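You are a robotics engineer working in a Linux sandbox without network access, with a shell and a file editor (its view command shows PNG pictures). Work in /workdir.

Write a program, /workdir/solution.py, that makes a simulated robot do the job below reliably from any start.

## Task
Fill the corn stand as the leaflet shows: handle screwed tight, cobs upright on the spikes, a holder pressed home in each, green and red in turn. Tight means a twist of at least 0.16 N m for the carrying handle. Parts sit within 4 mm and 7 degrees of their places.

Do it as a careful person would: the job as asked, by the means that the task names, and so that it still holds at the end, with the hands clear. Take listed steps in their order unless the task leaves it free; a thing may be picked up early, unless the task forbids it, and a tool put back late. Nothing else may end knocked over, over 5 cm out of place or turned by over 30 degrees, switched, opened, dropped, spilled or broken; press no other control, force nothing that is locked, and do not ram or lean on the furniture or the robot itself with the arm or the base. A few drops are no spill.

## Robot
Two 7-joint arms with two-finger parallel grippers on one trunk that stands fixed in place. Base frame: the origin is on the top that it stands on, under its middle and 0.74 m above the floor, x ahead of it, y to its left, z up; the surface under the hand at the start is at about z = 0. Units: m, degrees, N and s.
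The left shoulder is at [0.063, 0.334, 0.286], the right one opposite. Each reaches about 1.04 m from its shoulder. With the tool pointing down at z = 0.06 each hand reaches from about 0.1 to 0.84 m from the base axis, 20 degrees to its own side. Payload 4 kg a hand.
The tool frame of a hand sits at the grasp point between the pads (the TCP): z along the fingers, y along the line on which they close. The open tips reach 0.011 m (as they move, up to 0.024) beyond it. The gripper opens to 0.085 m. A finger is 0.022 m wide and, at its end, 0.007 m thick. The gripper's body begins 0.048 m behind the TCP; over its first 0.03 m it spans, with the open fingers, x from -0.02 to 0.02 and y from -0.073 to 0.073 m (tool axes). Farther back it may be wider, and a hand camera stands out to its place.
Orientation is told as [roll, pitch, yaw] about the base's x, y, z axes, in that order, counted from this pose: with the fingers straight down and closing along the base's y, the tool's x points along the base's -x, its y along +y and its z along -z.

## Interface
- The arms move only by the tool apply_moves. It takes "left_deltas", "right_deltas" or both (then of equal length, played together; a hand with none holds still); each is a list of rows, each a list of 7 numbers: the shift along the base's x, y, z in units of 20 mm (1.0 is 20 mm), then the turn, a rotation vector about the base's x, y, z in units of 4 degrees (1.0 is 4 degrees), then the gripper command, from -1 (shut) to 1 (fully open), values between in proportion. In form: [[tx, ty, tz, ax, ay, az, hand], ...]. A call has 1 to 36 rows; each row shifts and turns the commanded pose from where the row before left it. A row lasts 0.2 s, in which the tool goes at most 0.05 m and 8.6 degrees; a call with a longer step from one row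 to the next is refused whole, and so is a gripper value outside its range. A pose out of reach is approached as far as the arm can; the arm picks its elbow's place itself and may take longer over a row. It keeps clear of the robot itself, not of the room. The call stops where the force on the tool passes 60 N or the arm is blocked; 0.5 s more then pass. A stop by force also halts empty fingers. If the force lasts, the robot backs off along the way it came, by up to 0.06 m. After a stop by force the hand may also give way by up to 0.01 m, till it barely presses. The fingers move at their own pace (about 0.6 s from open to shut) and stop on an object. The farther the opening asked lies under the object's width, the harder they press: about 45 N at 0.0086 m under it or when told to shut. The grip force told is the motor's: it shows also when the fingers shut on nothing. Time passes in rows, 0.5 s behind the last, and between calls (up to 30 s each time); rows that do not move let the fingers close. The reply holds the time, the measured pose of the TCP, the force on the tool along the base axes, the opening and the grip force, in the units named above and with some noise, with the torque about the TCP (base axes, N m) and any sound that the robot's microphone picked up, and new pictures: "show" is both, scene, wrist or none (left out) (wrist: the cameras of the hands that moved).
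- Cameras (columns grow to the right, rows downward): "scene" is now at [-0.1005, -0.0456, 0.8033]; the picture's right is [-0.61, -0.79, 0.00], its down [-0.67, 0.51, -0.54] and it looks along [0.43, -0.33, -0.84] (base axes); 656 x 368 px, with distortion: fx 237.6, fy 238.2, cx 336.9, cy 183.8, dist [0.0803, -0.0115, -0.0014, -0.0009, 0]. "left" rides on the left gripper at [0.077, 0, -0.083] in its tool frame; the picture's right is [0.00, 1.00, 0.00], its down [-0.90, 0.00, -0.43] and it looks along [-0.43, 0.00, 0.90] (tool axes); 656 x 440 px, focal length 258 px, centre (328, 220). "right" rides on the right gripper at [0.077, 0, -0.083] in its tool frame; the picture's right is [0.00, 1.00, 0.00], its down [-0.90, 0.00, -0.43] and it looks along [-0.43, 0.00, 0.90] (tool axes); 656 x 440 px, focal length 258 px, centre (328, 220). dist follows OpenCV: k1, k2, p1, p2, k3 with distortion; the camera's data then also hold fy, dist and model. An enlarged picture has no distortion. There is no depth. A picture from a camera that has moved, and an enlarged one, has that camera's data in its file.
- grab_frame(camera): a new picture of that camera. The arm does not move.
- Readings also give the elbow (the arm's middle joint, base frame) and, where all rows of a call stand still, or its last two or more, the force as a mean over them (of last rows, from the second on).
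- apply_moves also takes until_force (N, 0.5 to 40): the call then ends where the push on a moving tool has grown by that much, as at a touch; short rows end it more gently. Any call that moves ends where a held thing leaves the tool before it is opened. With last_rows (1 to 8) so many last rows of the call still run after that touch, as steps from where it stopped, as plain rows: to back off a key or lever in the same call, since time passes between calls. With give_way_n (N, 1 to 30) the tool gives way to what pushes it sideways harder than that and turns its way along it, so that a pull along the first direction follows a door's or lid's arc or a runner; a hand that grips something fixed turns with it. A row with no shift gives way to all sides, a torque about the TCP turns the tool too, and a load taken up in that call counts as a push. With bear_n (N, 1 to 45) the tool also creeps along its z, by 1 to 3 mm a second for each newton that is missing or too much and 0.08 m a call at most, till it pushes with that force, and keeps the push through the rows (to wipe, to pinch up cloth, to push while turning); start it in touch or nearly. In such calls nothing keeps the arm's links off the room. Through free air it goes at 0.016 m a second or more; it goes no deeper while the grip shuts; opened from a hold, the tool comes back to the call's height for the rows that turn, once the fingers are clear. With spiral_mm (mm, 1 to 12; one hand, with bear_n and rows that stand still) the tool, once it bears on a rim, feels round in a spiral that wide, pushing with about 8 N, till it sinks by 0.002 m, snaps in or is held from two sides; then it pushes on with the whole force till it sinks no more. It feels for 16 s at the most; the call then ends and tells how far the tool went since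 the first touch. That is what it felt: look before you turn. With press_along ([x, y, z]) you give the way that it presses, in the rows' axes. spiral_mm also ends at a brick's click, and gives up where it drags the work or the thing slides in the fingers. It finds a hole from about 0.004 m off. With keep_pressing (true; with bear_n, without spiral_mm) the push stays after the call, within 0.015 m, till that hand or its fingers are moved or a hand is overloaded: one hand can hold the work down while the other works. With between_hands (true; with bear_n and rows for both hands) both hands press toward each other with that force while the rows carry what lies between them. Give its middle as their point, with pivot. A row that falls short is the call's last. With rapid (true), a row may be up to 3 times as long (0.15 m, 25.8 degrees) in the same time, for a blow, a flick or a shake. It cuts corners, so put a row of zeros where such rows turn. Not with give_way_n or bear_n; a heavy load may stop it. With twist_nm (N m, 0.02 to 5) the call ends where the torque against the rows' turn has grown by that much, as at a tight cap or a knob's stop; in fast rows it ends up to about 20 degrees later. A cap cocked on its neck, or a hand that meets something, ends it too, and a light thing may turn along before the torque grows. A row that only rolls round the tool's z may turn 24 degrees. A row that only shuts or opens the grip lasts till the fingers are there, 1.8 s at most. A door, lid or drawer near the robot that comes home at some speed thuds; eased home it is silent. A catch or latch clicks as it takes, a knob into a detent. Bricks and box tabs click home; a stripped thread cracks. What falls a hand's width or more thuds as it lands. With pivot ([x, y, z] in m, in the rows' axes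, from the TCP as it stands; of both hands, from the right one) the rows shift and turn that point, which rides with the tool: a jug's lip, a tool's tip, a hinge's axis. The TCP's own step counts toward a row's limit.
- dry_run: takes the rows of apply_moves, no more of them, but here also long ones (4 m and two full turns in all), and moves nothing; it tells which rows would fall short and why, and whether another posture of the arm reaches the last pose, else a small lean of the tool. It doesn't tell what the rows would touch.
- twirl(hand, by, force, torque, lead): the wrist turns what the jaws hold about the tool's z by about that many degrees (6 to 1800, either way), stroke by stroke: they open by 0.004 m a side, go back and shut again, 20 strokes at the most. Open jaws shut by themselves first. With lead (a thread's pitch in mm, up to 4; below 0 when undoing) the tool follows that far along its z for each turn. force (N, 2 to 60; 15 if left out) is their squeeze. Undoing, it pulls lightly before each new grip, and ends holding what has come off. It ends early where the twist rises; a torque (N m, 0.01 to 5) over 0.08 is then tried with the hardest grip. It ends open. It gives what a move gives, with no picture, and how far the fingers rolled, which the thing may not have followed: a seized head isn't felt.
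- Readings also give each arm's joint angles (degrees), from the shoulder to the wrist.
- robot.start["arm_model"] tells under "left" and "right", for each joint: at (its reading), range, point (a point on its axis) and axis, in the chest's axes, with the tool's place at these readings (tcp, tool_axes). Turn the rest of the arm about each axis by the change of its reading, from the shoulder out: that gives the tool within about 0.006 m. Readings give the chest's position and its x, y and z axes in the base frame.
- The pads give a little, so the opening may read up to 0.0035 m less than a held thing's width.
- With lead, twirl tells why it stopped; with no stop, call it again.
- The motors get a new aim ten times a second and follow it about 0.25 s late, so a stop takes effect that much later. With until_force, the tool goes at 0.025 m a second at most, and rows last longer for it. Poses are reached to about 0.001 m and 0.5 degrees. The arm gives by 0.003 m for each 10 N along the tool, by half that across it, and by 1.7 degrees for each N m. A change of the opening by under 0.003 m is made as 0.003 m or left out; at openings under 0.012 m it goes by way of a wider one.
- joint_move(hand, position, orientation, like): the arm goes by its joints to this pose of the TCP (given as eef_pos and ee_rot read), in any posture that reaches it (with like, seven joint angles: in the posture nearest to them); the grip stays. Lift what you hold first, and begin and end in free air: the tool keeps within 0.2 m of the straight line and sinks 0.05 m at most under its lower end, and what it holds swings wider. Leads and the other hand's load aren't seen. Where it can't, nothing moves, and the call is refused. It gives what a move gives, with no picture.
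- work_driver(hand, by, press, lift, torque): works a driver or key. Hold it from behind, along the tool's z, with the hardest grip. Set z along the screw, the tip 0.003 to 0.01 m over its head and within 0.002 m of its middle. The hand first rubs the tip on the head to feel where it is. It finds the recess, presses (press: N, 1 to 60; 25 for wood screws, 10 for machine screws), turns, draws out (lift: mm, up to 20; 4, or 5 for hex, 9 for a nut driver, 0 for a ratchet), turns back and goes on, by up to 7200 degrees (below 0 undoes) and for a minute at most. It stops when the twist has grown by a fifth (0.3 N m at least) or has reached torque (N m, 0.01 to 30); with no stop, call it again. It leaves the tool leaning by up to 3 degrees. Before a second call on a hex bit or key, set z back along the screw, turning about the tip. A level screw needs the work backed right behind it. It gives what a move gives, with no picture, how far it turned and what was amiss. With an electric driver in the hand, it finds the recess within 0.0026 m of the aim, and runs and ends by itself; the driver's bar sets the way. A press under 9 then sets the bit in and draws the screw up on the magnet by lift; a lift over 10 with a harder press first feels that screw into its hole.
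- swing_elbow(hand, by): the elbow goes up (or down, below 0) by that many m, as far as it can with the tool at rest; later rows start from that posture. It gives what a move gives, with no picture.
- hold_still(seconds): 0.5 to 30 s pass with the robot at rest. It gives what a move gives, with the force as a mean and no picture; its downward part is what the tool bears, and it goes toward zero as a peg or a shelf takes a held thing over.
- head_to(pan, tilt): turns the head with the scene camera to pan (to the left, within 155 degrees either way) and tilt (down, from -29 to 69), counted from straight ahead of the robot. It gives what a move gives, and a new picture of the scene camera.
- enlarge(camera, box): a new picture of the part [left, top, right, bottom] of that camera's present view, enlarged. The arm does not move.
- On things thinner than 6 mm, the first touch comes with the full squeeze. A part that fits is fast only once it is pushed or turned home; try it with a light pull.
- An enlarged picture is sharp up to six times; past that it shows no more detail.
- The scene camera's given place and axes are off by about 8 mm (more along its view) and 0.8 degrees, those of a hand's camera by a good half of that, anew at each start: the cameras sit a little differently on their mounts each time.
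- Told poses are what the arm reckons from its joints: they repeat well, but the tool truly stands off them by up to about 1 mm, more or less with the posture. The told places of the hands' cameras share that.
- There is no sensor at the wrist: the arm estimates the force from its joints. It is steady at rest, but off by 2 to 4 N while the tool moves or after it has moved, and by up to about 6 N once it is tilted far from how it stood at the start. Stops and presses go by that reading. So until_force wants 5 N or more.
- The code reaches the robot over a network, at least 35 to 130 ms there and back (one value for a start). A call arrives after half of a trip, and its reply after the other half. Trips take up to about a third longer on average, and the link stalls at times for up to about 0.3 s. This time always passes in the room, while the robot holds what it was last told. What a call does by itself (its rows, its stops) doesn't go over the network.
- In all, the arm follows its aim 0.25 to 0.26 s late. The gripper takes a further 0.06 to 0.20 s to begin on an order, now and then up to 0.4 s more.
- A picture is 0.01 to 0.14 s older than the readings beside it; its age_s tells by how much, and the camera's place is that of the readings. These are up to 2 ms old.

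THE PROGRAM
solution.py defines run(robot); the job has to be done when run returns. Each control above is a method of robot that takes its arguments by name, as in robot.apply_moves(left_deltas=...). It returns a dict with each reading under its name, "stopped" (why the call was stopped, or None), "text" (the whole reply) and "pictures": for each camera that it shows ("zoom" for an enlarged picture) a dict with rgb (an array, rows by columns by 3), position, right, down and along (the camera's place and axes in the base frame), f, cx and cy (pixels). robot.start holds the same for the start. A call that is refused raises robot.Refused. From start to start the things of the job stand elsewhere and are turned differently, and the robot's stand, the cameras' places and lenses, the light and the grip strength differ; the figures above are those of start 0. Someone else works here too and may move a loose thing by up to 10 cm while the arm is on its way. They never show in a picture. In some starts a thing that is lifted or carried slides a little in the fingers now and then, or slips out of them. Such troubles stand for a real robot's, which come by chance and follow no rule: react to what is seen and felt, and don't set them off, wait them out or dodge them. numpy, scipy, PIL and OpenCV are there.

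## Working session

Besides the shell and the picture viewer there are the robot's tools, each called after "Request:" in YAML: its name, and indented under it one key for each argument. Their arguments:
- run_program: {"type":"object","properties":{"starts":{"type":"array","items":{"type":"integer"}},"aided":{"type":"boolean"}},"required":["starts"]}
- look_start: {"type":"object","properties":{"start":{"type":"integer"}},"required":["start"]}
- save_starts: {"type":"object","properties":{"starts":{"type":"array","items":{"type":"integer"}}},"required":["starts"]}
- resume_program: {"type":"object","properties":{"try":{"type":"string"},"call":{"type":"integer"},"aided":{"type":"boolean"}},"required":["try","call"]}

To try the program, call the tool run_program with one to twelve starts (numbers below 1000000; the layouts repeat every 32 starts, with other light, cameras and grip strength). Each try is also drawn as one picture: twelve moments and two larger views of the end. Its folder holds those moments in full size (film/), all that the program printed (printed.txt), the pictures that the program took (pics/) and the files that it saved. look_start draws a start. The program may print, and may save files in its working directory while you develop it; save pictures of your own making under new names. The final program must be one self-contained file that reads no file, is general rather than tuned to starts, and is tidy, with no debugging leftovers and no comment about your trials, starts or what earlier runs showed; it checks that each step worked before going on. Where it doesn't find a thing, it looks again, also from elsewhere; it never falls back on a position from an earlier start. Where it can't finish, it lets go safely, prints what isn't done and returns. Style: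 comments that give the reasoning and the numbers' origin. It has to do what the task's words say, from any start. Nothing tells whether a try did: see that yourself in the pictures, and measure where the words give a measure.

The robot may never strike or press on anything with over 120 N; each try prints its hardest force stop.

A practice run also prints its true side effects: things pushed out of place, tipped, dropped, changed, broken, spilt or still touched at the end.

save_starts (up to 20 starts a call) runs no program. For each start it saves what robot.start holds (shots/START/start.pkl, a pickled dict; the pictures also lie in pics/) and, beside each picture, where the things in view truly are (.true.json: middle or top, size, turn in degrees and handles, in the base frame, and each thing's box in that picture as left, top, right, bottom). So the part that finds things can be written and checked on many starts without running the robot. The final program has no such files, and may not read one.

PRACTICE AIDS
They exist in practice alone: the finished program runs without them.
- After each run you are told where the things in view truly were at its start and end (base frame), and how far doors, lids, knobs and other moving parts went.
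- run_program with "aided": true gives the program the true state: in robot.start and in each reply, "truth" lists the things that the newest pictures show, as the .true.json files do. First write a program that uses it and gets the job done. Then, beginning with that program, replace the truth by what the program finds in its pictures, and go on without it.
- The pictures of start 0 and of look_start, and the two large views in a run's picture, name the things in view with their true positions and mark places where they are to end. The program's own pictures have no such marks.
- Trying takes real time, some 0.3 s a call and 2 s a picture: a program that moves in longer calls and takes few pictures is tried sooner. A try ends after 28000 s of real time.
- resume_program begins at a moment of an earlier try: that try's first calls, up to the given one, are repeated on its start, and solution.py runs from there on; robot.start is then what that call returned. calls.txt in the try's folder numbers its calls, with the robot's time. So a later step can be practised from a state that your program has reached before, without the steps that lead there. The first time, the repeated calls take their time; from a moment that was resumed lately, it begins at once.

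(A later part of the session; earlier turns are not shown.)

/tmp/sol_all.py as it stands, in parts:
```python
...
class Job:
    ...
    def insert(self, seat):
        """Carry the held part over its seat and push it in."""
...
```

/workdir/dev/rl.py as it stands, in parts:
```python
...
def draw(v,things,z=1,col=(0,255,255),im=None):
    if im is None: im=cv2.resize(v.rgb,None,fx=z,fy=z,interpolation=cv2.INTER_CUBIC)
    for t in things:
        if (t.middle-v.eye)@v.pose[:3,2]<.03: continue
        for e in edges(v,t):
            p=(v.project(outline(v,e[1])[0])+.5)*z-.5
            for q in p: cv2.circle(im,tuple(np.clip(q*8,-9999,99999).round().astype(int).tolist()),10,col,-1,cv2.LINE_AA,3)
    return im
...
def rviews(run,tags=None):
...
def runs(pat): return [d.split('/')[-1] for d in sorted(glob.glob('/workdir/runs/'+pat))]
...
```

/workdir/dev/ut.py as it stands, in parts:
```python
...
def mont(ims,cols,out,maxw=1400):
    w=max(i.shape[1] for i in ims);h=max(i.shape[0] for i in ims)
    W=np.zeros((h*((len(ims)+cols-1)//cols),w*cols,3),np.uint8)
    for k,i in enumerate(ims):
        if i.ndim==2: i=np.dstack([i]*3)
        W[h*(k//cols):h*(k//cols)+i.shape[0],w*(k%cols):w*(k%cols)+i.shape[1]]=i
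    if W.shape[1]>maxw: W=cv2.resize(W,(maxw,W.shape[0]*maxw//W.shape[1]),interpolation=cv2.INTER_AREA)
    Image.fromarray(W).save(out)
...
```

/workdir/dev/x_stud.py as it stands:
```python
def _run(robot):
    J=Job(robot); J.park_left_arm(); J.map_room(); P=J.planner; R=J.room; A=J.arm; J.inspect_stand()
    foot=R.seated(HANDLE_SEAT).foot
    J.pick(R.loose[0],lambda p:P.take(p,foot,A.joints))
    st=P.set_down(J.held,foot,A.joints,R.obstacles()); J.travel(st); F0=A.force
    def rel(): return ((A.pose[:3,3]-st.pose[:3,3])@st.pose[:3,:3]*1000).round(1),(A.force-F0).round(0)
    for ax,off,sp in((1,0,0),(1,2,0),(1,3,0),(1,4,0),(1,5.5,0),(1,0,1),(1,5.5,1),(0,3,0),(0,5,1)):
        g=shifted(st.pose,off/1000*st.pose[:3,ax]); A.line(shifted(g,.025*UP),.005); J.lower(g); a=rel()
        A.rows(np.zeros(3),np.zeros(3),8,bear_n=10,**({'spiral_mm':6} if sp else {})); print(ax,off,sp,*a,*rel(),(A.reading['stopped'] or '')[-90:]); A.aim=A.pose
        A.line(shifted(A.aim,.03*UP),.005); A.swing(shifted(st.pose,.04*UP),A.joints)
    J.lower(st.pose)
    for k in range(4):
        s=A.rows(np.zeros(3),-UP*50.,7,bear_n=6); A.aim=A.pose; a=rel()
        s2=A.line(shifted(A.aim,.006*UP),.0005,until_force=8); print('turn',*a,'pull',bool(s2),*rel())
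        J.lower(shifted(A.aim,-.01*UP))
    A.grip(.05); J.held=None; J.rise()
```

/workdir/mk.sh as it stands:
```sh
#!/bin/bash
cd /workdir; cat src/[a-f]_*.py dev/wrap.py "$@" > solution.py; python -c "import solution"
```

```bash
cd /workdir && cat src/c_camera.py src/d_room.py
```

```text
# ---------------------------------------------------------------------------------------------
# Pictures
# ---------------------------------------------------------------------------------------------
CELL = 0.003        # the top within the arm's reach, as a grid of points
GROUND = np.moveaxis(np.mgrid[-0.1:0.9:CELL, -1.3:0.45:CELL, 0:1], 0, -1)[:, :, 0]


def ramp(values, zero_at, one_at):
    return np.clip((values - zero_at) / (one_at - zero_at), 0, 1)


def sample(image, pixels):
    """The image between its pixels, not-a-number outside it; pixels is (rows, columns, 2)."""
    return cv2.remap(image, pixels.astype(np.float32), None, cv2.INTER_LINEAR,
                     borderValue=(np.nan,) * 3)


def paint(canvas, outlines, value=1):
    """Fill the hull of each two outlines in a row: the silhouette of the body they bound."""
    for pair in zip(outlines, outlines[1:]):
        corners = np.clip(np.vstack(pair), -1e4, 1e4).round().astype(np.int32)
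        cv2.fillConvexPoly(canvas, cv2.convexHull(corners), value)
    return canvas


class Camera:
    """What is learnt about the hand camera at each start."""

    def __init__(self):
        self.mount = np.eye(4)      # from its told pose to its true one
        self.gains = np.ones(3)     # these undo its colour cast

    def balance(self, views):
        """Set the gains by the bare top, which fills most of the views round the arm's base."""
        logs = np.log([sample(view.raw, view.project(GROUND[20:230:3, 130:330:3])) for view in views])
        cast = np.nanmedian((logs - logs[..., 1:2]).reshape(-1, 3), axis=0)
        self.gains = np.exp([0.19, 0.0, -0.29] - cast)      # its wood, beside white paper
        for view in views:
            view.forget()


class View:
    """A picture of the hand camera, with the tool's pose and opening at that time."""

    def __init__(self, camera, picture, tool, opening):
        self.camera, self.tool, self.opening = camera, tool, opening
        # The offset keeps the grain of black areas out of the colour ratios.
        self.raw = cv2.GaussianBlur(np.float32(picture["rgb"]), (0, 0), 0.6) + 8
        self.size = self.raw.shape[:2]
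        self.focal = picture["f"]
        self.centre = np.array([picture["cx"], picture["cy"]]) - 0.5    # in array indices
        axes = np.transpose([picture["right"], picture["down"], picture["along"]])
        self.told = make_pose(Rotation.from_matrix(axes).as_matrix(), picture["position"])

    @property
    def pose(self):
        return self.told @ self.camera.mount

    @property
    def eye(self):
        return self.pose[:3, 3]

    def project(self, points):
        local = (points - self.eye) @ self.pose[:3, :3]
        return self.centre + self.focal * local[..., :2] / np.maximum(local[..., 2:], 0.005)

    def rays(self, pixels):
        flat = (np.asarray(pixels) - self.centre) / self.focal
        return unit(flat @ self.pose[:3, :2].T + self.pose[:3, 2])

    def on_level(self, pixels, z):
        rays = self.rays(pixels)
        return self.eye + rays * ((z - self.eye[2]) / np.minimum(rays[..., 2:], -1e-3))

    def scale(self, point):
        """Pixels to the metre at a point."""
        return self.focal / np.maximum((point - self.eye) @ self.pose[:3, 2], 0.02)

    def mask(self, surfaces, grow):
        """The pixels within so many pixels of the silhouettes of these surfaces."""
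        canvas = np.ones(self.size, np.uint8)
        for surface in surfaces:
            paint(canvas, self.project(surface), 0)
        return cv2.distanceTransform(canvas, cv2.DIST_L2, 3) <= grow

    @cached_property
    def colour(self):
        """The picture without its colour cast, not-a-number where the hand is in the way."""
        solids = [transform(self.tool, solid_points(solid, 1.0)).reshape(2, -1, 3)
                  for solid in hand_solids(self.opening)[:13]]
        # Till its mount is known, the camera may see the fingers 5 degrees off.
        slack = 0.09 if np.array_equal(self.camera.mount, np.eye(4)) else 0.004
        colour = self.raw * np.float32(self.camera.gains)
        colour[self.mask(solids, slack * self.focal)] = np.nan
        return colour

    @cached_property
    def looks(self):
        """How much each pixel looks like each thing, 0 to 1.

        Hue and saturation are: table 33 and 0.4, block and knob 36 and 0.65, kernels 45 and
        0.7, core 45 and 0.35, paper and walls under 0.25. Glare changes the hue little.
        """
        red, green, blue = np.moveaxis(self.colour, 2, 0)
        saturation = 1 - blue / red
        hue = 60 * (green - blue) / np.maximum(red - blue, 1)
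        hue = np.where(self.raw[..., 0] > 245, np.minimum(hue, 50), hue)    # red burns out first
        timber = ramp(hue, 22, 28) * ramp(hue, 43, 39) * ramp(saturation, 0.22, 0.32)
        light = green / np.median(np.append(green[timber > 0.5], 120))
        chroma = light * (red - blue) / green
        corn = ramp(hue, 38, 43) * ramp(hue, 62, 54) * ramp(saturation, 0.12, 0.3)
        looks = {
            "red": ramp((red - green) / (red + green), 0.2, 0.48),
            "green": ramp((green - np.maximum(red, blue)) / (red + green), -0.03, 0.22),
            "cob": corn * ramp(chroma, 0.15, 0.35),
            "timber": timber,
            "pale": ramp(saturation, 0.75, 0.15),
            "dark": -np.log(light),
            "stand": ramp(np.log(light), 0.2, -1.2) * ramp(saturation, 0.75, 0.35),
            "tray": ramp(saturation, 0.08, -0.1) * ramp(light, 0.4, 0.6),
            "block": timber * ramp(saturation, 0.35, 0.8) * ramp(hue, 27, 31) * ramp(light, 0.1, 0.4),
            "leaflet": ramp(saturation, 0.45, 0.1) * ramp(light, 0.4, 1.4),
            # The steel shaft mirrors what is round it, so the handle is known by contrast alone.
            "handle": np.log(self.colour) / 0.25,
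        }
        return {kind: np.float32(image) for kind, image in looks.items()}

    def forget(self):
        """Drop what was worked out with the camera's earlier data."""
        for name in ("colour", "looks"):
            vars(self).pop(name, None)


def outline(view, surface, count=72):
    """Evenly spaced points on a surface's silhouette, and its outward normals in the picture."""
    pixels = view.project(surface)
    origin, zoom = pixels.min(axis=(0, 1)), 400 / np.ptp(pixels, axis=(0, 1)).max()
    canvas = paint(np.zeros((401, 401), np.uint8), (pixels - origin) * zoom)
    contour = cv2.findContours(canvas, cv2.RETR_EXTERNAL, cv2.CHAIN_APPROX_NONE)[0][0][:, 0]
    picks = np.linspace(0, len(contour), count, endpoint=False).astype(int)
    along = (np.roll(contour, -5, axis=0) - np.roll(contour, 5, axis=0))[picks]
    edge = contour[picks] / zoom + origin
    nearest = norm(edge[:, None] - pixels.reshape(-1, 2)).argmin(axis=1)
    ranges = norm(surface.reshape(-1, 3)[nearest] - view.eye)
    return view.eye + ranges[:, None] * view.rays(edge), unit(along[:, ::-1] * [-1.0, 1.0])


def edges(view, thing):
    """The edges to look for, as (look, surface, the step in that look that is usual there)."""
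    def circle(radius, centre, axis):
        return rings([(radius, 0.0)] * 2, centre, axis, 72)

    if thing.kind == "stand":
        inside = circle(RIM_INSIDE, thing.middle + FORMS["stand"].height * UP, UP)
        return [("dark", thing.surface(), 0.8), ("dark", inside, 0.8)]
    if thing.kind == "cob" and thing.axis @ unit(view.eye - thing.top) > 0.45:
        return [("cob", thing.surface(), 0.8),
                ("pale", circle(CORE_RADIUS, thing.top, thing.axis), 0.25),
                ("dark", circle(0.0022, thing.top - 0.004 * thing.axis, thing.axis), 0.4)]
    return [(thing.kind, thing.surface(), 0.8)]


def contrast(view, thing, motions, reach):
    """How well the edges match after each small motion (shift, spin about the middle).

    The picture is compared at reach inside and outside the edges. Hidden edges do not count,
    as long as a third shows. One strong edge can't make up for a missing one.
    """
    total = np.zeros(len(motions))
    if np.isnan(sample(view.raw, view.project(thing.middle)[None, None])).all():
        return total
    marks = edges(view, thing)
    for look, surface, usual in marks:
        points, normals = outline(view, surface)
        flow = motions[:, None, :3] + np.cross(motions[:, None, 3:], points - thing.middle)
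        pixels = view.project(points + flow)
        across = normals * max(reach * view.scale(thing.middle), 1.5)
        step = sample(view.looks[look], pixels - across) - sample(view.looks[look], pixels + across)
        if step.ndim == 3:
            step = np.tanh(norm(step))
        shown = np.maximum(np.isfinite(step).sum(axis=1), len(points) / 3)
        total += np.tanh(np.nansum(step, axis=1) / shown / usual) / len(marks)
    return total


def fit(views, thing, span, shifts=(EX, EY), spins=(), finest=0.0001, pivot=None):
    """Slide and turn a thing by up to span till its edges match the views best, coarse to fine."""
    lever = thing.middle - (thing.middle if pivot is None else pivot)
    size = norm(thing.surface() - thing.middle + lever).max()
    basis = [(*shift, 0, 0, 0) for shift in shifts]
    basis += [(*np.cross(spin, lever) / size, *spin / size) for spin in spins]
    grid = np.array(list(itertools.product(range(-3, 4), repeat=len(basis))))
    step = span / 3
    while True:
        motions = step * grid @ basis
        scores = np.mean([contrast(view, thing, motions, max(step, 0.0005)) for view in views], 0)
        # Of motions that match equally well, take the smallest.
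        best = np.argmax(scores - 0.0005 * norm(grid))
        motion = turn_about(thing.middle, cv2.Rodrigues(motions[best, 3:])[0], motions[best, :3])
        thing = replace(thing.moved(motion), match=scores[best])
        step /= 2
        if step < finest:
            return thing


def best_fit(views, guesses, span, **freedom):
    """Fit all guesses roughly and the best few of them finely."""
    def refined(thing, span, finest):
        spins = () if getattr(thing, "upright", thing.kind == "stand") else (UP,)
        return fit(views, thing, span, spins=spins, finest=finest, **freedom)

    rough = sorted((refined(guess, span, span / 7) for guess in guesses), key=lambda t: -t.match)
    return max((refined(thing, span / 3, 0.0001) for thing in rough[:3]), key=lambda t: t.match)


def mosaic(views, look, points):
    """The median of a look over the views that show each point of a grid."""
    layers = np.sort([sample(view.looks[look], view.project(points)) for view in views], axis=0)
    shown = np.isfinite(layers).sum(axis=0, keepdims=True)
    middle = np.take_along_axis(layers, np.concatenate([(shown - 1) // 2, shown // 2]), axis=0)
    return np.nan_to_num(middle.mean(axis=0))


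# ---------------------------------------------------------------------------------------------
# What stands where
# ---------------------------------------------------------------------------------------------
# The least match by which a thing counts as seen: about half of what the real one gives.
LEAST_MATCH = {"handle": 0.45, "cob": 0.38, "green": 0.45, "red": 0.45,
               "stand": 0.15, "tray": 0.15, "block": 0.06}


def blur(image, width):
    return cv2.GaussianBlur(image, (0, 0), width / CELL)


def peaks(image, least):
    """The ground points at which an image of the ground has a peak, the highest first."""
    found = (image == cv2.dilate(image, np.ones((11, 11)))) & (image > least)
    return GROUND[found][np.argsort(-image[found])]


def seen(thing):
    return thing.match > LEAST_MATCH[thing.kind]


class Room:
    """The map. A seat on the stand is named (kind of part, number of the spike)."""

    def __init__(self, shoulder):
        # The robot's own columns, with the berth that the arm gives them: two arms and the head.
        self.columns = [prism(shoulder, 0.34, 0.06), prism(shoulder * [1, -1, 1], 0.8, 0.1),
                        prism((-0.08, 0.0), 0.9, 0.08)]
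        self.shoulder = shoulder
        self.scenery = list(self.columns)
        self.bare = None        # how far round each point of the ground there is nothing but wood
        self.slabs = {}
        self.loose = []
        self.filled = []

    @property
    def stand(self):
        return self.slabs["stand"]

    def seated(self, seat):
        """The part as it is to end in a seat."""
        kind, spike = seat
        if kind == "handle":
            return Part(kind, at_height(self.stand.middle, THREAD_END), UP)
        foot = transform(self.stand.pose, SPIKE_RING * heading(45.0 * spike))
        return Part(kind, at_height(foot, PLATE_TOP + (kind != "cob") * COB_HEIGHT), UP)

    def floor(self, point):
        return max([FORMS[kind].floor for kind, slab in self.slabs.items() if slab.covers(point)],
                   default=0.0)

    def obstacles(self, part=None, seats=None):
        """All but this part as prisms, with these seats filled (or those that are by now)."""
        # A rim is of no account for a part that lies well inside it.
        prisms = [slab.prism(FORMS[kind].floor if part and slab.covers(part.middle) else None)
                  for kind, slab in self.slabs.items()]
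        if "stand" in self.slabs:
            prisms += [prism(self.seated(("cob", k)).foot, SPIKE_TOP, 0.005) for k in range(8)]
            prisms += [self.seated(seat).prism() for seat in seats or self.filled]
        prisms += [other.prism() for other in self.loose if other is not part]
        return np.array(self.scenery + prisms)

    def showing(self, views, point):
        """The views in which neither the hand nor the scenery hides a point."""
        def shows(view):
            if np.isnan(sample(view.colour, view.project(point)[None, None])).any():
                return False
            return prism_distance(self.scenery, np.linspace(point, view.eye, 60)).min() > -0.012
        return [view for view in views if shows(view)]

    def map_scenery(self, views):
        """Find the walls ahead and on the right, where the wood ends, and the leaflets."""
        self.bare = CELL * ndimage.distance_transform_edt(mosaic(views, "timber", GROUND) > 0.2)
        x, y, _ = GROUND[(self.bare > 0.04) & (GROUND[..., 0] > 0.15)].T
        ahead, right = x[y < 0].max(initial=0) + 0.03, y.min(initial=0) - 0.03
        # The leaflet's foot is a long edge across the top, with the paper on its far side.
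        form = FORMS["leaflet"]
        width = 2 * form.half[1]
        strip = cv2.blur(mosaic(views, "leaflet", GROUND), (round(width / CELL), 15))
        guesses = [Slab("leaflet", make_pose(np.eye(3), foot))
                   for foot in peaks(np.roll(strip, -8, axis=0) - np.roll(strip, 8, axis=0), 0.1)
                   if 0.3 < foot[0] < ahead - 0.1 and right + width / 2 < foot[1] < -width / 2]
        leaflet = best_fit(views, needed(guesses[:10], "leaflet"), 0.06)
        back = leaflet.middle + 0.2 * leaflet.pose[:3, 0]
        # Another job's leaflet stands in line with it, where the wood to its left ends.
        left = y[np.abs(x - leaflet.middle[0] - 0.08) < CELL].max(initial=right) + 0.03
        self.scenery = [
            *self.columns,
            prism((ahead + 1, 0.0), 2.0, half=(1.0, 3.0)),
            prism((0.0, right - 1), 2.0, half=(3.0, 1.0)),
            prism(back, form.height + 0.02, 0.005, (0.2, width / 2), bearing(leaflet.pose[:3, 0]),
                  form.slant),
            prism((back[0], left + 1), form.height + 0.02, 0.0, (0.2, 1.0), 0.0, form.slant)]

    def place_slab(self, views, kind):
        """Search all the top that the arm works on for the stand, the tray or the block."""
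        look = mosaic(views, kind, GROUND + FORMS[kind].height * UP)
        patches = (blur(look, 0.05) - 0.7 * blur(look, 0.12)) * (norm(GROUND - self.shoulder) < 0.8)
        spots = [spot for spot in peaks(patches, 0.02) if self.showing(views, spot)][:3]
        rotations = [turn(UP, yaw) for yaw in range(0, 180, 30)]
        if kind == "stand":     # its round rim tells no turn
            rotations = [self.stand.pose[:3, :3] if kind in self.slabs else np.eye(3)]
        fits = [best_fit(self.showing(views, spot),
                         [Slab(kind, make_pose(rotation, spot)) for rotation in rotations], 0.04)
                for spot in spots]
        self.slabs[kind] = max(needed(list(filter(seen, fits)), kind), key=lambda slab: slab.match)

    def map_furniture(self, views):
        self.map_scenery(views)
        for kind in ("stand", "tray", "block"):
            self.place_slab(views, kind)

    def map_parts(self, views, seats):
        """Find the loose parts for those of these seats that are still empty."""
        self.loose = []
        for kind in SHAPES:
            count = sum(seat[0] == kind and seat not in self.filled for seat in seats)
            found = self.handle_on_peg(views) if count and kind == "handle" else []
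            # Most likely, a holder lies and the others stand.
            for upright in (False,) if kind in COLOURS else (True, False):
                if len(found) < count:
                    found += self.find_parts(views, kind, [upright], found)
            self.loose += found[:count]

    def handle_on_peg(self, views):
        """The handle, if it is on the block, whose outline doesn't tell at which end the peg is."""
        block = self.slabs["block"]
        guesses = [resting("handle", transform(block.pose, offset * EX), FORMS["block"].floor)
                   for offset in (PEG_OFFSET, -PEG_OFFSET)]
        handle = best_fit(self.showing(views, block.middle) or views, guesses, 0.012)
        return [handle] * int(handle.match > 0.65)

    def free_spots(self):
        """Bare places on the top, the roomiest at a handy reach first."""
        spots = GROUND[::8, ::8].reshape(-1, 3)
        space = np.minimum(footprint_distance(self.obstacles(), spots).min(axis=0),
                           self.bare[::8, ::8].ravel())
        # The floor behind the arms and a board beyond the tray are of wood too.
        space[spots[:, 0] < self.shoulder[0] + 0.03] = 0
        space[spots[:, 1] > max(slab.middle[1] for slab in self.slabs.values()) + 0.1] = 0
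        reach = norm((spots - self.shoulder)[:, :2])
        order = np.argsort(ramp(space, 0.1, 0.0) + 2 * np.abs(reach - 0.42))
        return [spots[k] for k in order if space[k] > 0.04]

    def topmost(self):
        """For each spike, the kind of thing that tops it."""
        return {**dict.fromkeys(range(8), "spike"),
                **{spike: kind for kind, spike in self.filled if kind != "handle"}}

    def align_stand(self, view, stand):
        """Turn the stand till its spikes, or what tops them, agree with a view."""
        angles = np.arange(0.0, 360.0, 0.25)
        ring = transform(stand.pose, SPIKE_RING * heading(angles))[None]

        def trace(kind):
            if kind == "spike":
                band = ring + unit(ring - stand.middle) * np.arange(-4, 5)[:, None, None] * 0.0005
                return np.tanh(3 * glint(view, band + SPIKE_TOP * UP).max(axis=0))
            part = resting(kind, stand.middle, self.seated((kind, 0)).foot[2])
            return contrast(view, part, np.pad(ring[0] - stand.middle, ((0, 0), (0, 3))), 0.002)

        kinds = self.topmost()
        traces = {kind: trace(kind) for kind in set(kinds.values())}
        score = sum(np.roll(traces[kinds[spike]], -spike * len(angles) // 8) for spike in kinds)
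        # Of turns that look alike, the smallest keeps the spikes' numbers.
        best = np.argmax(score - np.abs(wrap(angles)) / 200)
        return replace(stand, pose=stand.pose @ make_pose(turn(UP, angles[best]), np.zeros(3)))

    def landmarks(self, view):
        """Where the spikes, or what tops them, are mapped and where they show: (count, 2, 3)."""
        pairs = []
        for spike, kind in self.topmost().items():
            if kind == "spike":
                tip = at_height(self.seated(("cob", spike)).foot, SPIKE_TOP)
                pairs += [(tip, point) for point in spike_tip(view, tip)]
            else:
                part = self.seated((kind, spike))
                found = fit([view], part, 0.006)
                pairs += [(part.foot, found.foot)] * int(seen(found))
        return np.reshape(pairs, (-1, 2, 3))

    def measure_stand(self, view):
        """Map the stand by a view from above: roughly by its rim, then by its landmarks.

        Gives whether most of these then agree.
        """
        before = self.stand
        self.slabs["stand"] = self.align_stand(view, fit([view], before, 0.012))
        mapped, shown = np.moveaxis(self.landmarks(view), 1, 0)

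        def motion(x):
            return turn_about(self.stand.middle, turn(UP, x[2]), [x[0], x[1], 0.0])

        if len(mapped) >= 5:
            x = least_squares(lambda x: (transform(motion(x), mapped) - shown).ravel() / 0.0005,
                              np.zeros(3), loss="soft_l1", x_scale="jac").x
            if np.sum(norm(transform(motion(x), mapped) - shown) < 0.002) >= 5:
                self.slabs["stand"] = self.stand.moved(motion(x))
                return True
        self.slabs["stand"] = before
        return False

    def hints(self, view, kind, upright):
        """Pixels that may show such a part, and how far over its floor that spot is."""
        height = BELLY[kind] if upright else SHAPES[kind][0][0]
        if kind == "cob" and upright:
            height = COB_HEIGHT
        pixels = view.project(GROUND + height * UP)

        def look(name, width):
            return blur(np.nan_to_num(sample(view.looks[name], pixels)), width)

        if kind == "handle":
            spots = peaks(look("pale", 0.03) - look("pale", 0.009), 0.12)
        elif kind == "cob" and upright:
            spots = peaks((look("pale", 0.006) - look("pale", 0.011)) * look("cob", 0.01) ** 2, 0.01)
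        else:
            spots = peaks(look(kind, 0.7 * SHAPES[kind][0][0]), 0.3)
        return view.project(spots + height * UP), height

    def find_parts(self, views, kind, attitudes=(True, False), besides=()):
        """The parts of a kind that aren't on the map, upright or lying, the best match first."""
        known = [*map(self.seated, self.filled), *self.loose, *besides]
        found = []
        for upright, view in itertools.product(attitudes, views):
            pixels, height = self.hints(view, kind, upright)
            for pixel in pixels:
                taken = view.mask([part.surface() for part in (*known, *found)], 3)
                if sample(np.float32(taken), pixel[None, None]).item() != 0:
                    continue
                guesses = self.guesses(view, pixel, kind, height, upright)
                spot = guesses[0].foot + BELLY[kind] * guesses[0].axis
                showing = self.showing(views, spot)
                if view not in showing:
                    continue
                part = best_fit(showing, guesses, 0.012)
                if seen(part) and all(norm(part.middle - other.middle) > 1.4 * part.radius
                                      for other in (*known, *found)):
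                    found.append(part)
        return sorted(found, key=lambda part: -part.match)

    def guesses(self, view, pixel, kind, height, upright):
        """The ways in which a part may rest where a pixel shows it."""
        floor = self.floor(view.on_level(pixel, height + 0.012))
        spot = view.on_level(pixel, height + floor)
        if upright:
            return [resting(kind, spot, floor)]
        directions = {"handle": range(0, 360, 15), "cob": range(0, 360, 30)}
        guesses = [resting(kind, spot, floor, d) for d in directions.get(kind, range(0, 360, 45))]
        # A holder can also stand, with its pin in one of the block's holes.
        top = FORMS["block"].floor
        spot = view.on_level(pixel, top + BELLY[kind])
        if kind in COLOURS and self.floor(spot) == top:
            guesses.append(resting(kind, spot, top))
        return guesses


def glint(view, points):
    """How much each point of a grid shines out of its surroundings, as a spike's flat tip does."""
    size = 0.0008 * view.scale(points.mean(axis=(0, 1)))
    near, wide = (cv2.GaussianBlur(view.colour[..., 1], (0, 0), k * size) for k in (0.8, 2.0))
    return np.nan_to_num(sample(np.log(near / wide), view.project(points)))


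def spike_tip(view, near):
    """A list of the spike's tip that shows within 5 mm of a point, empty if none does."""
    points = near + np.moveaxis(np.mgrid[-50:51, -50:51, 0:1], 0, -1)[:, :, 0] * 0.0001
    shine = glint(view, points)
    if shine.max() < 0.1:
        return []
    weights = np.maximum(shine - 0.7 * shine.max(), 0)
    return [np.average(points.reshape(-1, 3), axis=0, weights=weights.ravel())]


def calibrate(views, stand):
    """Find the camera's mount, with the stand's place, from where several views show the spikes.

    Gives the mount, the stand and the typical miss that is left (m).
    """
    tips = SPIKE_RING * heading(np.arange(8) * 45.0) + SPIKE_TOP * UP
    hub = FORMS["stand"].height * UP
    sightings = []
    for view in views:
        # The rim takes up most of a view's error, which leaves each tip close to its place.
        local = fit([view], stand, 0.03, shifts=(EX, EY, UP))
        found = [(transform(local.pose, hub), hub)] * int(seen(local))
        for tip in tips if view.scale(stand.middle) > 1000 else ():
            found += [(point, tip) for point in spike_tip(view, transform(local.pose, tip))]
        sightings += [(view.told, unit(point - view.eye) @ view.pose[:3, :3], target)
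                      for point, target in found]
    if len(sightings) < 24:
        raise Trouble("the spikes don't show")
    told, rays, targets = map(np.array, zip(*sightings))

    def unpack(x):
        return (make_pose(cv2.Rodrigues(x[3:6])[0], x[:3]),
                stand.pose @ make_pose(turn(UP, x[8]), [x[6], x[7], 0.0]))

    def misses(x):
        mount, pose = unpack(x)
        eyes = told @ mount
        return np.cross(transform(pose, targets) - eyes[:, :3, 3],
                        np.einsum("nij,nj->ni", eyes[:, :3, :3], rays))

    # A sighting is good to 0.4 pixels; the mount is said to be off by some 5 mm (more along the
    # view) and half a degree.
    error = 0.0015 * norm(told[:, :3, 3] - stand.middle)[:, None]
    spread = np.array([0.005, 0.005, 0.01, 0.008, 0.008, 0.008])
    x = least_squares(lambda x: np.append(misses(x) / error, x[:6] / spread), np.zeros(9),
                      loss="soft_l1", x_scale="jac").x
    mount, pose = unpack(x)
    return mount, replace(stand, pose=pose), np.median(norm(misses(x)))
```

```bash
cd /workdir && ./mk.sh dev/x_stud.py && cat dev/t_plan.py dev/lg.sh dev/sub.py dev/t_jm.py
```

```text
from rl import *
from multiprocessing import Pool
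import sol_all,types
ST=pickle.load(open('/workdir/shots/0/start.pkl','rb')); K=Kinematics(ST); D=pickle.load(open('rooms.pkl','rb'))
class FArm:
    def __init__(s): s.joints=np.array([0,4,0,85,0,81,0.]); s.aim=s.pose=K.forward(s.joints)[0]; s.opening=s.jaws=.085; s.force=np.zeros(3); s.t=0; s.legs=0
    def grip(s,o): s.jaws=o; s.opening=o if o else max(s.opening-.016,.015)
    def line(s,g,*a,**k):
        q=K.continued(s.joints,g)
        if q is not None: s.joints=q
        s.aim=s.pose=g
    def rows(s,*a,**k): pass
    def swing(s,g,q): s.t+=1+np.abs(q-s.joints).max()/20; s.legs+=1; s.joints=q; s.aim=s.pose=g
class F(Job):
    def __init__(s,R):
        s.room=R; s.kinematics=K; s.planner=Planner(K,R); s.arm=FArm(); s.held=None; s.o=[]; s.robot=types.SimpleNamespace(Refused=KeyError)
    def look_again(s,p): return p
    def look(s,*a): return None
    def stand_in_place(s): return True
    def measure_held(s): pass
    def screw_tight(s,*a): pass
    def start_thread(s,*a): return True
    def shows_seated(s,*a): return True
    def inspect_stand(s): s.travel(needed(s.planner.viewpoint(s.room.stand.middle,s.arm.joints,s.held),'view'),0.)
    def lower(s,g): s.arm.line(g); return False
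    def find_near(s,p): s.room.loose.append(resting(p.kind,p.foot+BELLY[p.kind]*p.axis,0,None if p.upright else bearing(p.axis))); s.o.append('SHIFT(%.0f)'%s.grasp.cost)
    def insert(s,seat):
        st=Job.insert(s,seat); s.o.append('%s%d:%d/%.0f'%(seat[0][0],seat[1],round(np.degrees(np.arctan2(s.held.axis[0],-s.held.axis[2]))),st.cost)); return st
    def map_room(s): pass
    def press_home(s,*a): pass
    def finish(s,*a): pass
    def park_left_arm(s): pass
    def persist(s,f,*a):
        try: f(*a)
        except Trouble as e:
            s.o.append('!!%s %s!!'%(a,e)); s.held=None
            if a and a[0] not in s.room.filled: s.room.filled.append(a[0])
def one(k):
    J=F(D[k]); t=time.time(); J.work(); print(k,'cpu %.0f t %.0f'%(time.time()-t,J.arm.t),' '.join(o for o in J.o if not o.endswith(':0/0')),flush=True)
if __name__=='__main__': Pool(2).map(one,[int(a) for a in sys.argv[1:]] or sorted(D),1)
#!/bin/bash
# lg.sh run from to [pattern to drop]
grep -v "PIC\|^ *[0-9]* \{7,\}[a-z]*(" /workdir/runs/$1/log.txt | awk -v a=$2 -v b=$3 '$1>=a && $1<=b' | grep -v "${4:-XXXX}" | sed 's/  */ /g; s/\[ /[/g; s/ \]/]/g; s/ \[0. 0. 1.\]//g; s/ -> None//' | cut -c1-${5:-170}
def sub(f,*pairs):
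    f='/workdir/src/'+f if '/' not in f else f
    s=open(f).read()
    for a,b in pairs:
        if isinstance(a,tuple):
            i=s.index(a[0]); j=s.index(a[1],i) if a[1] else len(s); s=s[:i]+b+s[j:]
        else:
            assert s.count(a)==1,(s.count(a),a)
            s=s.replace(a,b)
    open(f,'w').write(s)
from rl import *
K=Kinematics(pickle.load(open('/workdir/shots/0/start.pkl','rb')))
for r in runs(sys.argv[1]):
    M=pickle.load(open(f'/workdir/runs/{r}/jm.pkl','rb')); print(r,len(M))
    for i,(a,b,c,dt,e) in enumerate(M):
        tr=np.array([K.forward(q)[0] for q in np.linspace(a,b,21)]); p=tr[:,:3,3]; d=np.abs(b-a).max()
        L=norm(np.diff(p,axis=0)).sum(); rot=sum(norm(difference(x,y)[1]) for x,y in zip(tr,tr[1:]))
        odd=c is None or np.abs(c-b).max()>12 or e>.003
        if odd or len(sys.argv)>2 and i<int(sys.argv[2]): print(i,'REF' if c is None else 'odd' if odd else '   ',a.round().astype(int),b.round().astype(int),c.round().astype(int) if odd and c is not None else '','dq %d L %.2f rot %d dt %.1f e %.1f'%(d,L,rot,dt,e*1000),'z %.2f %.2f min %.2f'%(p[0,2],p[-1,2],p[:,2].min()))
```

Request:
run_program:
  starts: [39]
  aided: true

```text
start 39: the program ran to its end; ended at 247 s after 106 calls; force stops 0; side effects: none; picture: runs/018_start39/film.png
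truly, at the start (base frame, m): corn stand middle [0.31, -0.57, 0.02], turned -90.0 degrees; corn cob middle [0.274, -0.243, 0.038], turned -92.0 degrees; corn cob middle [0.271, -0.311, 0.038], turned -52.0 degrees; corn cob middle [0.268, -0.379, 0.038], turned -12.0 degrees; corn cob middle [0.356, -0.247, 0.038], turned 28.0 degrees; corn cob middle [0.35, -0.383, 0.038], turned 68.0 degrees; corn cob middle [0.438, -0.25, 0.038], turned 108.0 degrees; corn cob middle [0.435, -0.318, 0.038], turned 148.0 degrees; corn cob middle [0.432, -0.386, 0.038], turned -172.0 degrees; carrying handle middle [0.37, -0.81, 0.101], turned 90.0 degrees; green corn holder middle [0.139, -0.727, 0.01], turned -176.0 degrees; green corn holder middle [0.476, -0.609, 0.01], turned -121.0 degrees; green corn holder middle [0.167, -0.809, 0.01], turned 38.0 degrees; green corn holder middle [0.308, -0.954, 0.01], turned -55.0 degrees; red corn holder middle [0.465, -0.519, 0.01], turned -145.0 degrees; red corn holder middle [0.472, -0.691, 0.01], turned 73.0 degrees
truly, at the end (base frame, m): corn stand middle [0.303, -0.566, 0.02], turned -90.0 degrees; corn cob middle [0.274, -0.243, 0.038], turned -92.0 degrees; corn cob middle [0.271, -0.311, 0.038], turned -52.0 degrees; corn cob middle [0.268, -0.379, 0.038], turned -12.0 degrees; corn cob middle [0.356, -0.247, 0.038], turned 28.0 degrees; corn cob middle [0.35, -0.383, 0.038], turned 68.0 degrees; corn cob middle [0.438, -0.25, 0.038], turned 108.0 degrees; corn cob middle [0.435, -0.318, 0.038], turned 148.0 degrees; corn cob middle [0.432, -0.386, 0.038], turned -172.0 degrees; carrying handle middle [0.386, -0.615, 0.022], turned 41.0 degrees; green corn holder middle [0.139, -0.727, 0.01], turned -176.0 degrees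; green corn holder middle [0.476, -0.609, 0.01], turned -121.0 degrees; green corn holder middle [0.167, -0.809, 0.01], turned 38.0 degrees; green corn holder middle [0.308, -0.954, 0.01], turned -55.0 degrees; red corn holder middle [0.465, -0.519, 0.01], turned -145.0 degrees; red corn holder middle [0.472, -0.691, 0.01], turned 73.0 degrees
1 0 0 [-0.7 -0.3 -5.6] [0. 1. 4.] [-0.6 -0.2 -5.6] [-2.  3.  9.] 
1 2 0 [-0.5  0.6 -6.2] [-4.  1.  2.] [-0.5  0.7 -6.2] [-5.  4.  7.] 
1 3 0 [-0.7  1.7 -7. ] [-3.  2.  4.] [-0.8  1.8 -7. ] [-2.  5.  8.] 
1 4 0 [-0.6  3.  -7.6] [-1.  0.  3.] [-0.5  3.2 -7.6] [-3.  3.  8.] 
1 5.5 0 [-0.6  4.3 -8.2] [-2.  3.  1.] [-0.6  4.3 -8.2] [-3.  5.  8.] 
1 0 1 [  0.9   0.1 -11.1] [-2.  2.  0.] [ 1.2  3.8 -7.6] [-1. -1.  1.] ank and bears again, or is held from two sides; the commanded pose is now the measured one
1 5.5 1 [  0.3   6.  -10.3] [ 0. -0.  3.] [-5.5 -0.5 -7. ] [-2.  1. 10.] 
0 3 0 [ 3.3  0.  -9.8] [0. 1. 3.] [ 3.8  0.2 -9.8] [0. 2. 9.] 
0 5 1 [ 5.2  0.2 -9.6] [-1.  0.  1.] [ 0.2 -2.7 -8.9] [-1. -3.  8.] 
turn [ 0.6  0.3 -8.8] [1. 1. 4.] pull False [ -0.4  -0.2 -13.6] [-1.  2.  1.]
turn [ 0.   0.6 -8.8] [-2. -2.  2.] pull False [ -0.1   0.1 -13.9] [-2. -0. -3.]
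turn [-0.2  0.3 -8.9] [-2.  1.  4.] pull False [ -0.1  -0.3 -15. ] [-1. -0.  0.]
turn [ 0.4  1.1 -8.7] [-1. -2.  5.] pull False [ -0.3   0.4 -13.8] [ 0. -1. -0.]
t 247 cpu 16 pics 13
```

View /workdir/runs/018_start39/film.png

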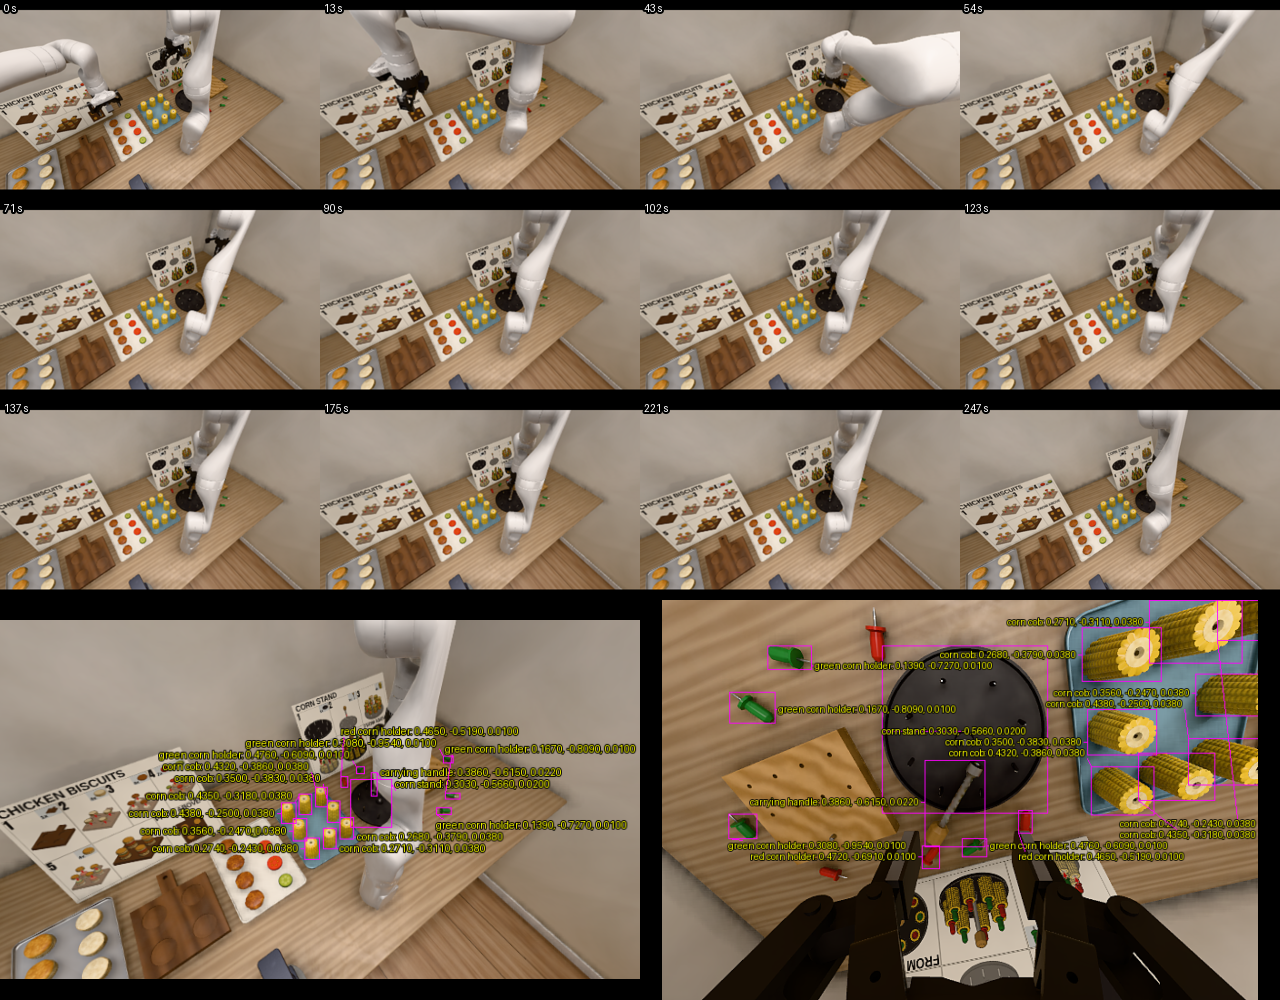

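```bash
cd /workdir && dev/lg.sh 018_start39 80 260 travel 200 | head -60; ls runs/018_start39 runs/018_start39/film; sed -n 30,60p runs/018_start39/calls.txt | cut -c1-200
```

```text
 80 rise at [369.9 -810.2 252.4] F [2. -0. 1.] op 31.6
 80 pick -> handle([370.1 -809.9 24.] m0.78) held handle([-0.3 0. 137.9] [-0.003 -0. -1.] m0.78)
 90 lower [311.8 -570.3 153.9] -> True at [311.2 -570. 159.5] F [1. 1. 4.] op 31.6
 100 lower [311.8 -572.3 153.9] -> True at [311.4 -570.9 160.1] F [-4. 1. 3.] op 31.6
 109 lower [311.8 -573.3 153.9] -> True at [311.2 -572. 160.9] F [-2. 2. 4.] op 31.6
 119 lower [311.8 -574.3 153.9] -> True at [311.3 -573.3 161.5] F [-1. 0. 3.] op 31.2
 128 lower [311.8 -575.8 153.9] -> True at [311.3 -574.6 162.1] F [-1. 3. 2.] op 31.6
 137 lower [311.8 -570.3 153.9] -> True at [312.8 -570.4 165.] F [-2. 2. 1.] op 31.6
 137 STOP apply_moves stopped in row 8 (right hand): it sank and bears again, or is held from two sides; the commanded pose is now the measured one
 137 apply_moves chest position: [-0.0001, -0.0001, 0.2859] | chest axes: [[1.0, 0.0, 0.0], [0.0, 1.0, 0.0], [0.0, 0.0, 1.0]] | head pan, tilt: [-35.8, 50.8] | stopped in row 8 (right hand): it sank a
 158 lower [311.8 -575.8 153.9] -> True at [312.2 -576.3 164.2] F [1. -0. 4.] op 31.6
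 158 apply_moves the right tool went since the first touch: [-0.0054, 0.0065, -0.0035] | chest position: [-0.0001, -0.0001, 0.2859] | chest axes: [[1.0, 0.0, 0.0001], [0.0, 1.0, -0.0002], [-0.0001, 0.
 183 lower [314.8 -570.3 153.9] -> True at [315.2 -570.3 163.7] F [1. 1. 3.] op 31.2
 192 lower [316.8 -570.3 153.9] -> True at [317.1 -570.5 163.5] F [-0. 0. 1.] op 31.2
 192 apply_moves the right tool went since the first touch: [-0.0057, 0.0031, -0.0006] | chest position: [-0.0001, -0.0001, 0.2859] | chest axes: [[1.0, 0.0, 0.0001], [0.0, 1.0, -0.0001], [-0.0001, 0.
 216 lower [311.8 -570.3 153.9] -> True at [312.3 -570.7 162.6] F [1. 1. 3.] op 31.2
 223 lower [312.5 -570.6 158.7] -> True at [311.8 -570.5 162.6] F [1. 1. 2.] op 31.2
 229 lower [311.9 -570.9 158.7] -> True at [311.9 -570. 163.] F [1. 3. 1.] op 31.2
 236 lower [311.7 -570.6 158.8] -> True at [312.1 -570.7 162.7] F [-0. 0. 2.] op 31.2
 243 lower [312.3 -571.4 158.6] -> True at [312.2 -571. 162.4] F [0. 1. 2.] op 31.2
 247 rise at [311.1 -570.2 251.5] F [1. 1. 1.] op 49.9
runs/018_start39:
calls.txt
film
film.png
jm.pkl
log.pkl
log.txt
pics
printed.txt
solution.py

runs/018_start39/film:
00_0s.png
01_13s.png
02_43s.png
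03_54s.png
04_71s.png
05_90s.png
06_102s.png
07_123s.png
08_137s.png
09_175s.png
10_221s.png
11_247s.png
30 70.4 s enlarge
31 71.3 s apply_moves
32 74.9 s apply_moves
33 77.4 s apply_moves
34 78.4 s apply_moves
35 80.5 s apply_moves
36 83.5 s joint_move
37 86.7 s apply_moves
38 87.7 s apply_moves
39 90.4 s apply_moves
40 92.5 s apply_moves
41 94.3 s apply_moves
42 95.1 s joint_move
43 96.4 s apply_moves
44 97.4 s apply_moves
45 100.0 s apply_moves
46 102.1 s apply_moves
47 103.8 s apply_moves
48 104.7 s joint_move
49 106.0 s apply_moves
50 107.0 s apply_moves
51 109.4 s apply_moves
52 111.5 s apply_moves
53 113.3 s apply_moves
54 114.1 s joint_move
55 115.4 s apply_moves
56 116.4 s apply_moves
57 118.7 s apply_moves
58 120.9 s apply_moves
59 122.6 s apply_moves
60 123.4 s joint_move
```

```bash
cd /workdir && cat dev/rl.py dev/t_hh.py dev/t_held.py
```

```text
from lib import *
NM={'handle':'carrying handle','cob':'corn cob','green':'green corn holder','red':'red corn holder','stand':'corn stand'}
def err(p,T):
    c=(p.top+p.nose)/2 if isinstance(p,Part) else p.middle
    return min((c-t['centre'] for t in T or [] if t['name']==NM[p.kind]),key=norm,default=np.full(3,np.nan))
def draw(v,things,z=1,col=(0,255,255),im=None):
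    if im is None: im=cv2.resize(v.rgb,None,fx=z,fy=z,interpolation=cv2.INTER_CUBIC)
    for t in things:
        if (t.middle-v.eye)@v.pose[:3,2]<.03: continue
        for e in edges(v,t):
            p=(v.project(outline(v,e[1])[0])+.5)*z-.5
            for q in p: cv2.circle(im,tuple(np.clip(q*8,-9999,99999).round().astype(int).tolist()),10,col,-1,cv2.LINE_AA,3)
    return im
MOUNT={}
def recal(run):
    Z=list(rviews(run,['calibrate_camera'])); st=next(rviews(run,['inspect_stand'])).room.stand
    MOUNT[run],st,res=calibrate(Z,st); print(run,'recal',MOUNT[run][:3,3]*1000,st.middle,res*1000)
def rviews(run,tags=None):
    d=glob.glob(f'/workdir/runs/{run}')[0]
    L=pickle.load(open(d+'/log.pkl','rb'))
    fs=[f for f in sorted(glob.glob(d+'/pics/*.png'),key=lambda f:int(f.split('/')[-1].split('_')[0])) if '/000_' not in f]
    for l,f in zip(L,fs[-len(L):]):
        if tags and l['tag'] not in tags: continue
        cam=Camera(); cam.mount,cam.gains=MOUNT.get(run,L[-1]['mount']),L[-1]['gains']
        v=view(f,l['opening'],cam); v.tool=l['tool']; v.tag=l['tag']; v.truth=l['truth']; v.log=l; v.file=f; v.run=d.split('/')[-1]
        R=Room(np.array([.06,-.33,.286])); R.scenery=l['scenery']; R.filled=l['filled']; R.slabs={k:Slab(k,p) for k,p in l['slabs'].items()}; R.loose=[Part(**p) for p in l['loose']]
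        v.room=R; v.part=l['held'] and Part(**l['held']).moved(v.tool)
        yield v
def runs(pat): return [d.split('/')[-1] for d in sorted(glob.glob('/workdir/runs/'+pat))]
def central(v,things): return min(things,key=lambda p:norm(v.project(p.middle)-[328,220]))
from rl import *
rng=np.random.default_rng(0)
for r in runs(sys.argv[1]):
  for v in itertools.islice(rviews(r,['measure_held']),1):
    p=v.part; x,y,z=v.tool[:3,:3].T; o=[]
    for k in range(5):
        kn=p.foot+.1335*p.axis; g=p.moved(turn_about(kn,turn(y,rng.uniform(-3,3)),rng.uniform(0,.008)*UP)) if k else p
        f=fit([v],g,.009,shifts=(UP,),spins=(y,),pivot=kn); o.append('%5.1f %4.1f m%.2f'%((f.foot-p.foot)@x*1000,(f.foot-p.foot)@z*1000,f.match))
    print(r[4:],(err(p,v.truth)@v.tool[:3,:3]*1000).round(1),' | '.join(o))
from rl import *
ims=[]
for r in runs(sys.argv[1]):
  last=None
  for v in rviews(r,['measure_held']):
    p=v.part
    if p.kind=='handle' or (p.kind=='cob')!=(sys.argv[2]=='cob'): continue
    key=(len(v.room.filled))
    if key==last: continue
    last=key
    x,y,z=v.tool[:3,:3].T; f=fit([v],p,.009,shifts=(x,z),spins=(y,))
    t=min([t for t in v.truth if t['name']==NM[p.kind]],key=lambda t:norm(p.middle-t['centre']))
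    print(r[4:],'pre',(err(p,v.truth)@v.tool[:3,:3]*1000).round(1),'post',(err(f,v.truth)@v.tool[:3,:3]*1000).round(1),'tilt %.0f/%d m%.2f'%(angle_between(f.axis,UP),t['tilt'],f.match))
    if norm(err(f,v.truth))>.004: ims.append(draw(v,[f]))
mont(ims[:6],3,'/tmp/a.png',1500)
```

```bash
cd /workdir/dev && cat lib.py && cat > /tmp/t.py <<'E'
import sys; sys.path.insert(0,'/workdir/dev')
from rl import *
ims=[]
for r in runs('01[45]*'):
  for v in itertools.islice(rviews(r,['measure_held']),1):
    print(r,v.size,v.focal); ims.append(draw(v,[v.part]))
mont(ims[:8],4,'/tmp/a.png',1500)
E
python /tmp/t.py
```

```text
import sys,glob,pickle,json,time; sys.path.insert(0,'/workdir/dev')
from ut import load,mont
import numpy as np
np.set_printoptions(precision=4,suppress=True,linewidth=170)
_src=''.join(open(f).read() for f in sorted(glob.glob('/workdir/src/*.py')))
open('/tmp/sol_all.py','w').write(_src); sys.path.insert(0,'/tmp')
from sol_all import *
_a=np.radians(25.46)
CAM=make_pose(np.array([[0,1,0],[-np.cos(_a),0,-np.sin(_a)],[-np.sin(_a),0,np.cos(_a)]]).T,[0.0772,0.0004,-0.0832])
def view(f,opening=0.085,cam=None):
    c=load(f); v=View(cam or Camera(),c,np.eye(4),opening); v.tool=v.told@np.linalg.inv(CAM); v.rgb=c['rgb']; return v
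SV=[0,1,3,4,5,8,11,12,13,17,19,30]
def survey(s,run='012'):
    cam=Camera()
    V=[view(f,cam=cam) for f in sorted(glob.glob(f'/workdir/runs/{run}_start{s}/pics/*_right.png'))[1:7]]
    G=np.dstack([*np.meshgrid(np.arange(-.05,.6,.01),np.arange(-.9,-.3,.01),indexing='ij')]); G=np.dstack([G,0*G[...,0]])
    L=np.log([sample(v.colour,v.project(G)) for v in V]).reshape(-1,3); w=np.nanmedian(L-L[:,1:2],0)
    cam.gains=np.exp([.19,0,-.29]-w)
    for v in V: v.forget()
    return V
def truth(s,run='012'):
    d=[]
    for T in pickle.load(open(f'/workdir/runs/{run}_start{s}/truth.pkl','rb')):
        for t in T or []:
            if not any(u['name']==t['name'] and norm(np.array(u.get('centre',u.get('top')))-t.get('centre',t.get('top')))<.005 for u in d): d.append(t)
    return d
014_start34 (440, 656) 486.5
014_start39 (440, 656) 488.6
015_start32 (440, 656) 513.0
015_start34 (440, 656) 517.6
015_start37 (440, 656) 486.5
015_start39 (440, 656) 506.1
015_start40 (440, 656) 497.2
015_start62 (440, 656) 490.7
```

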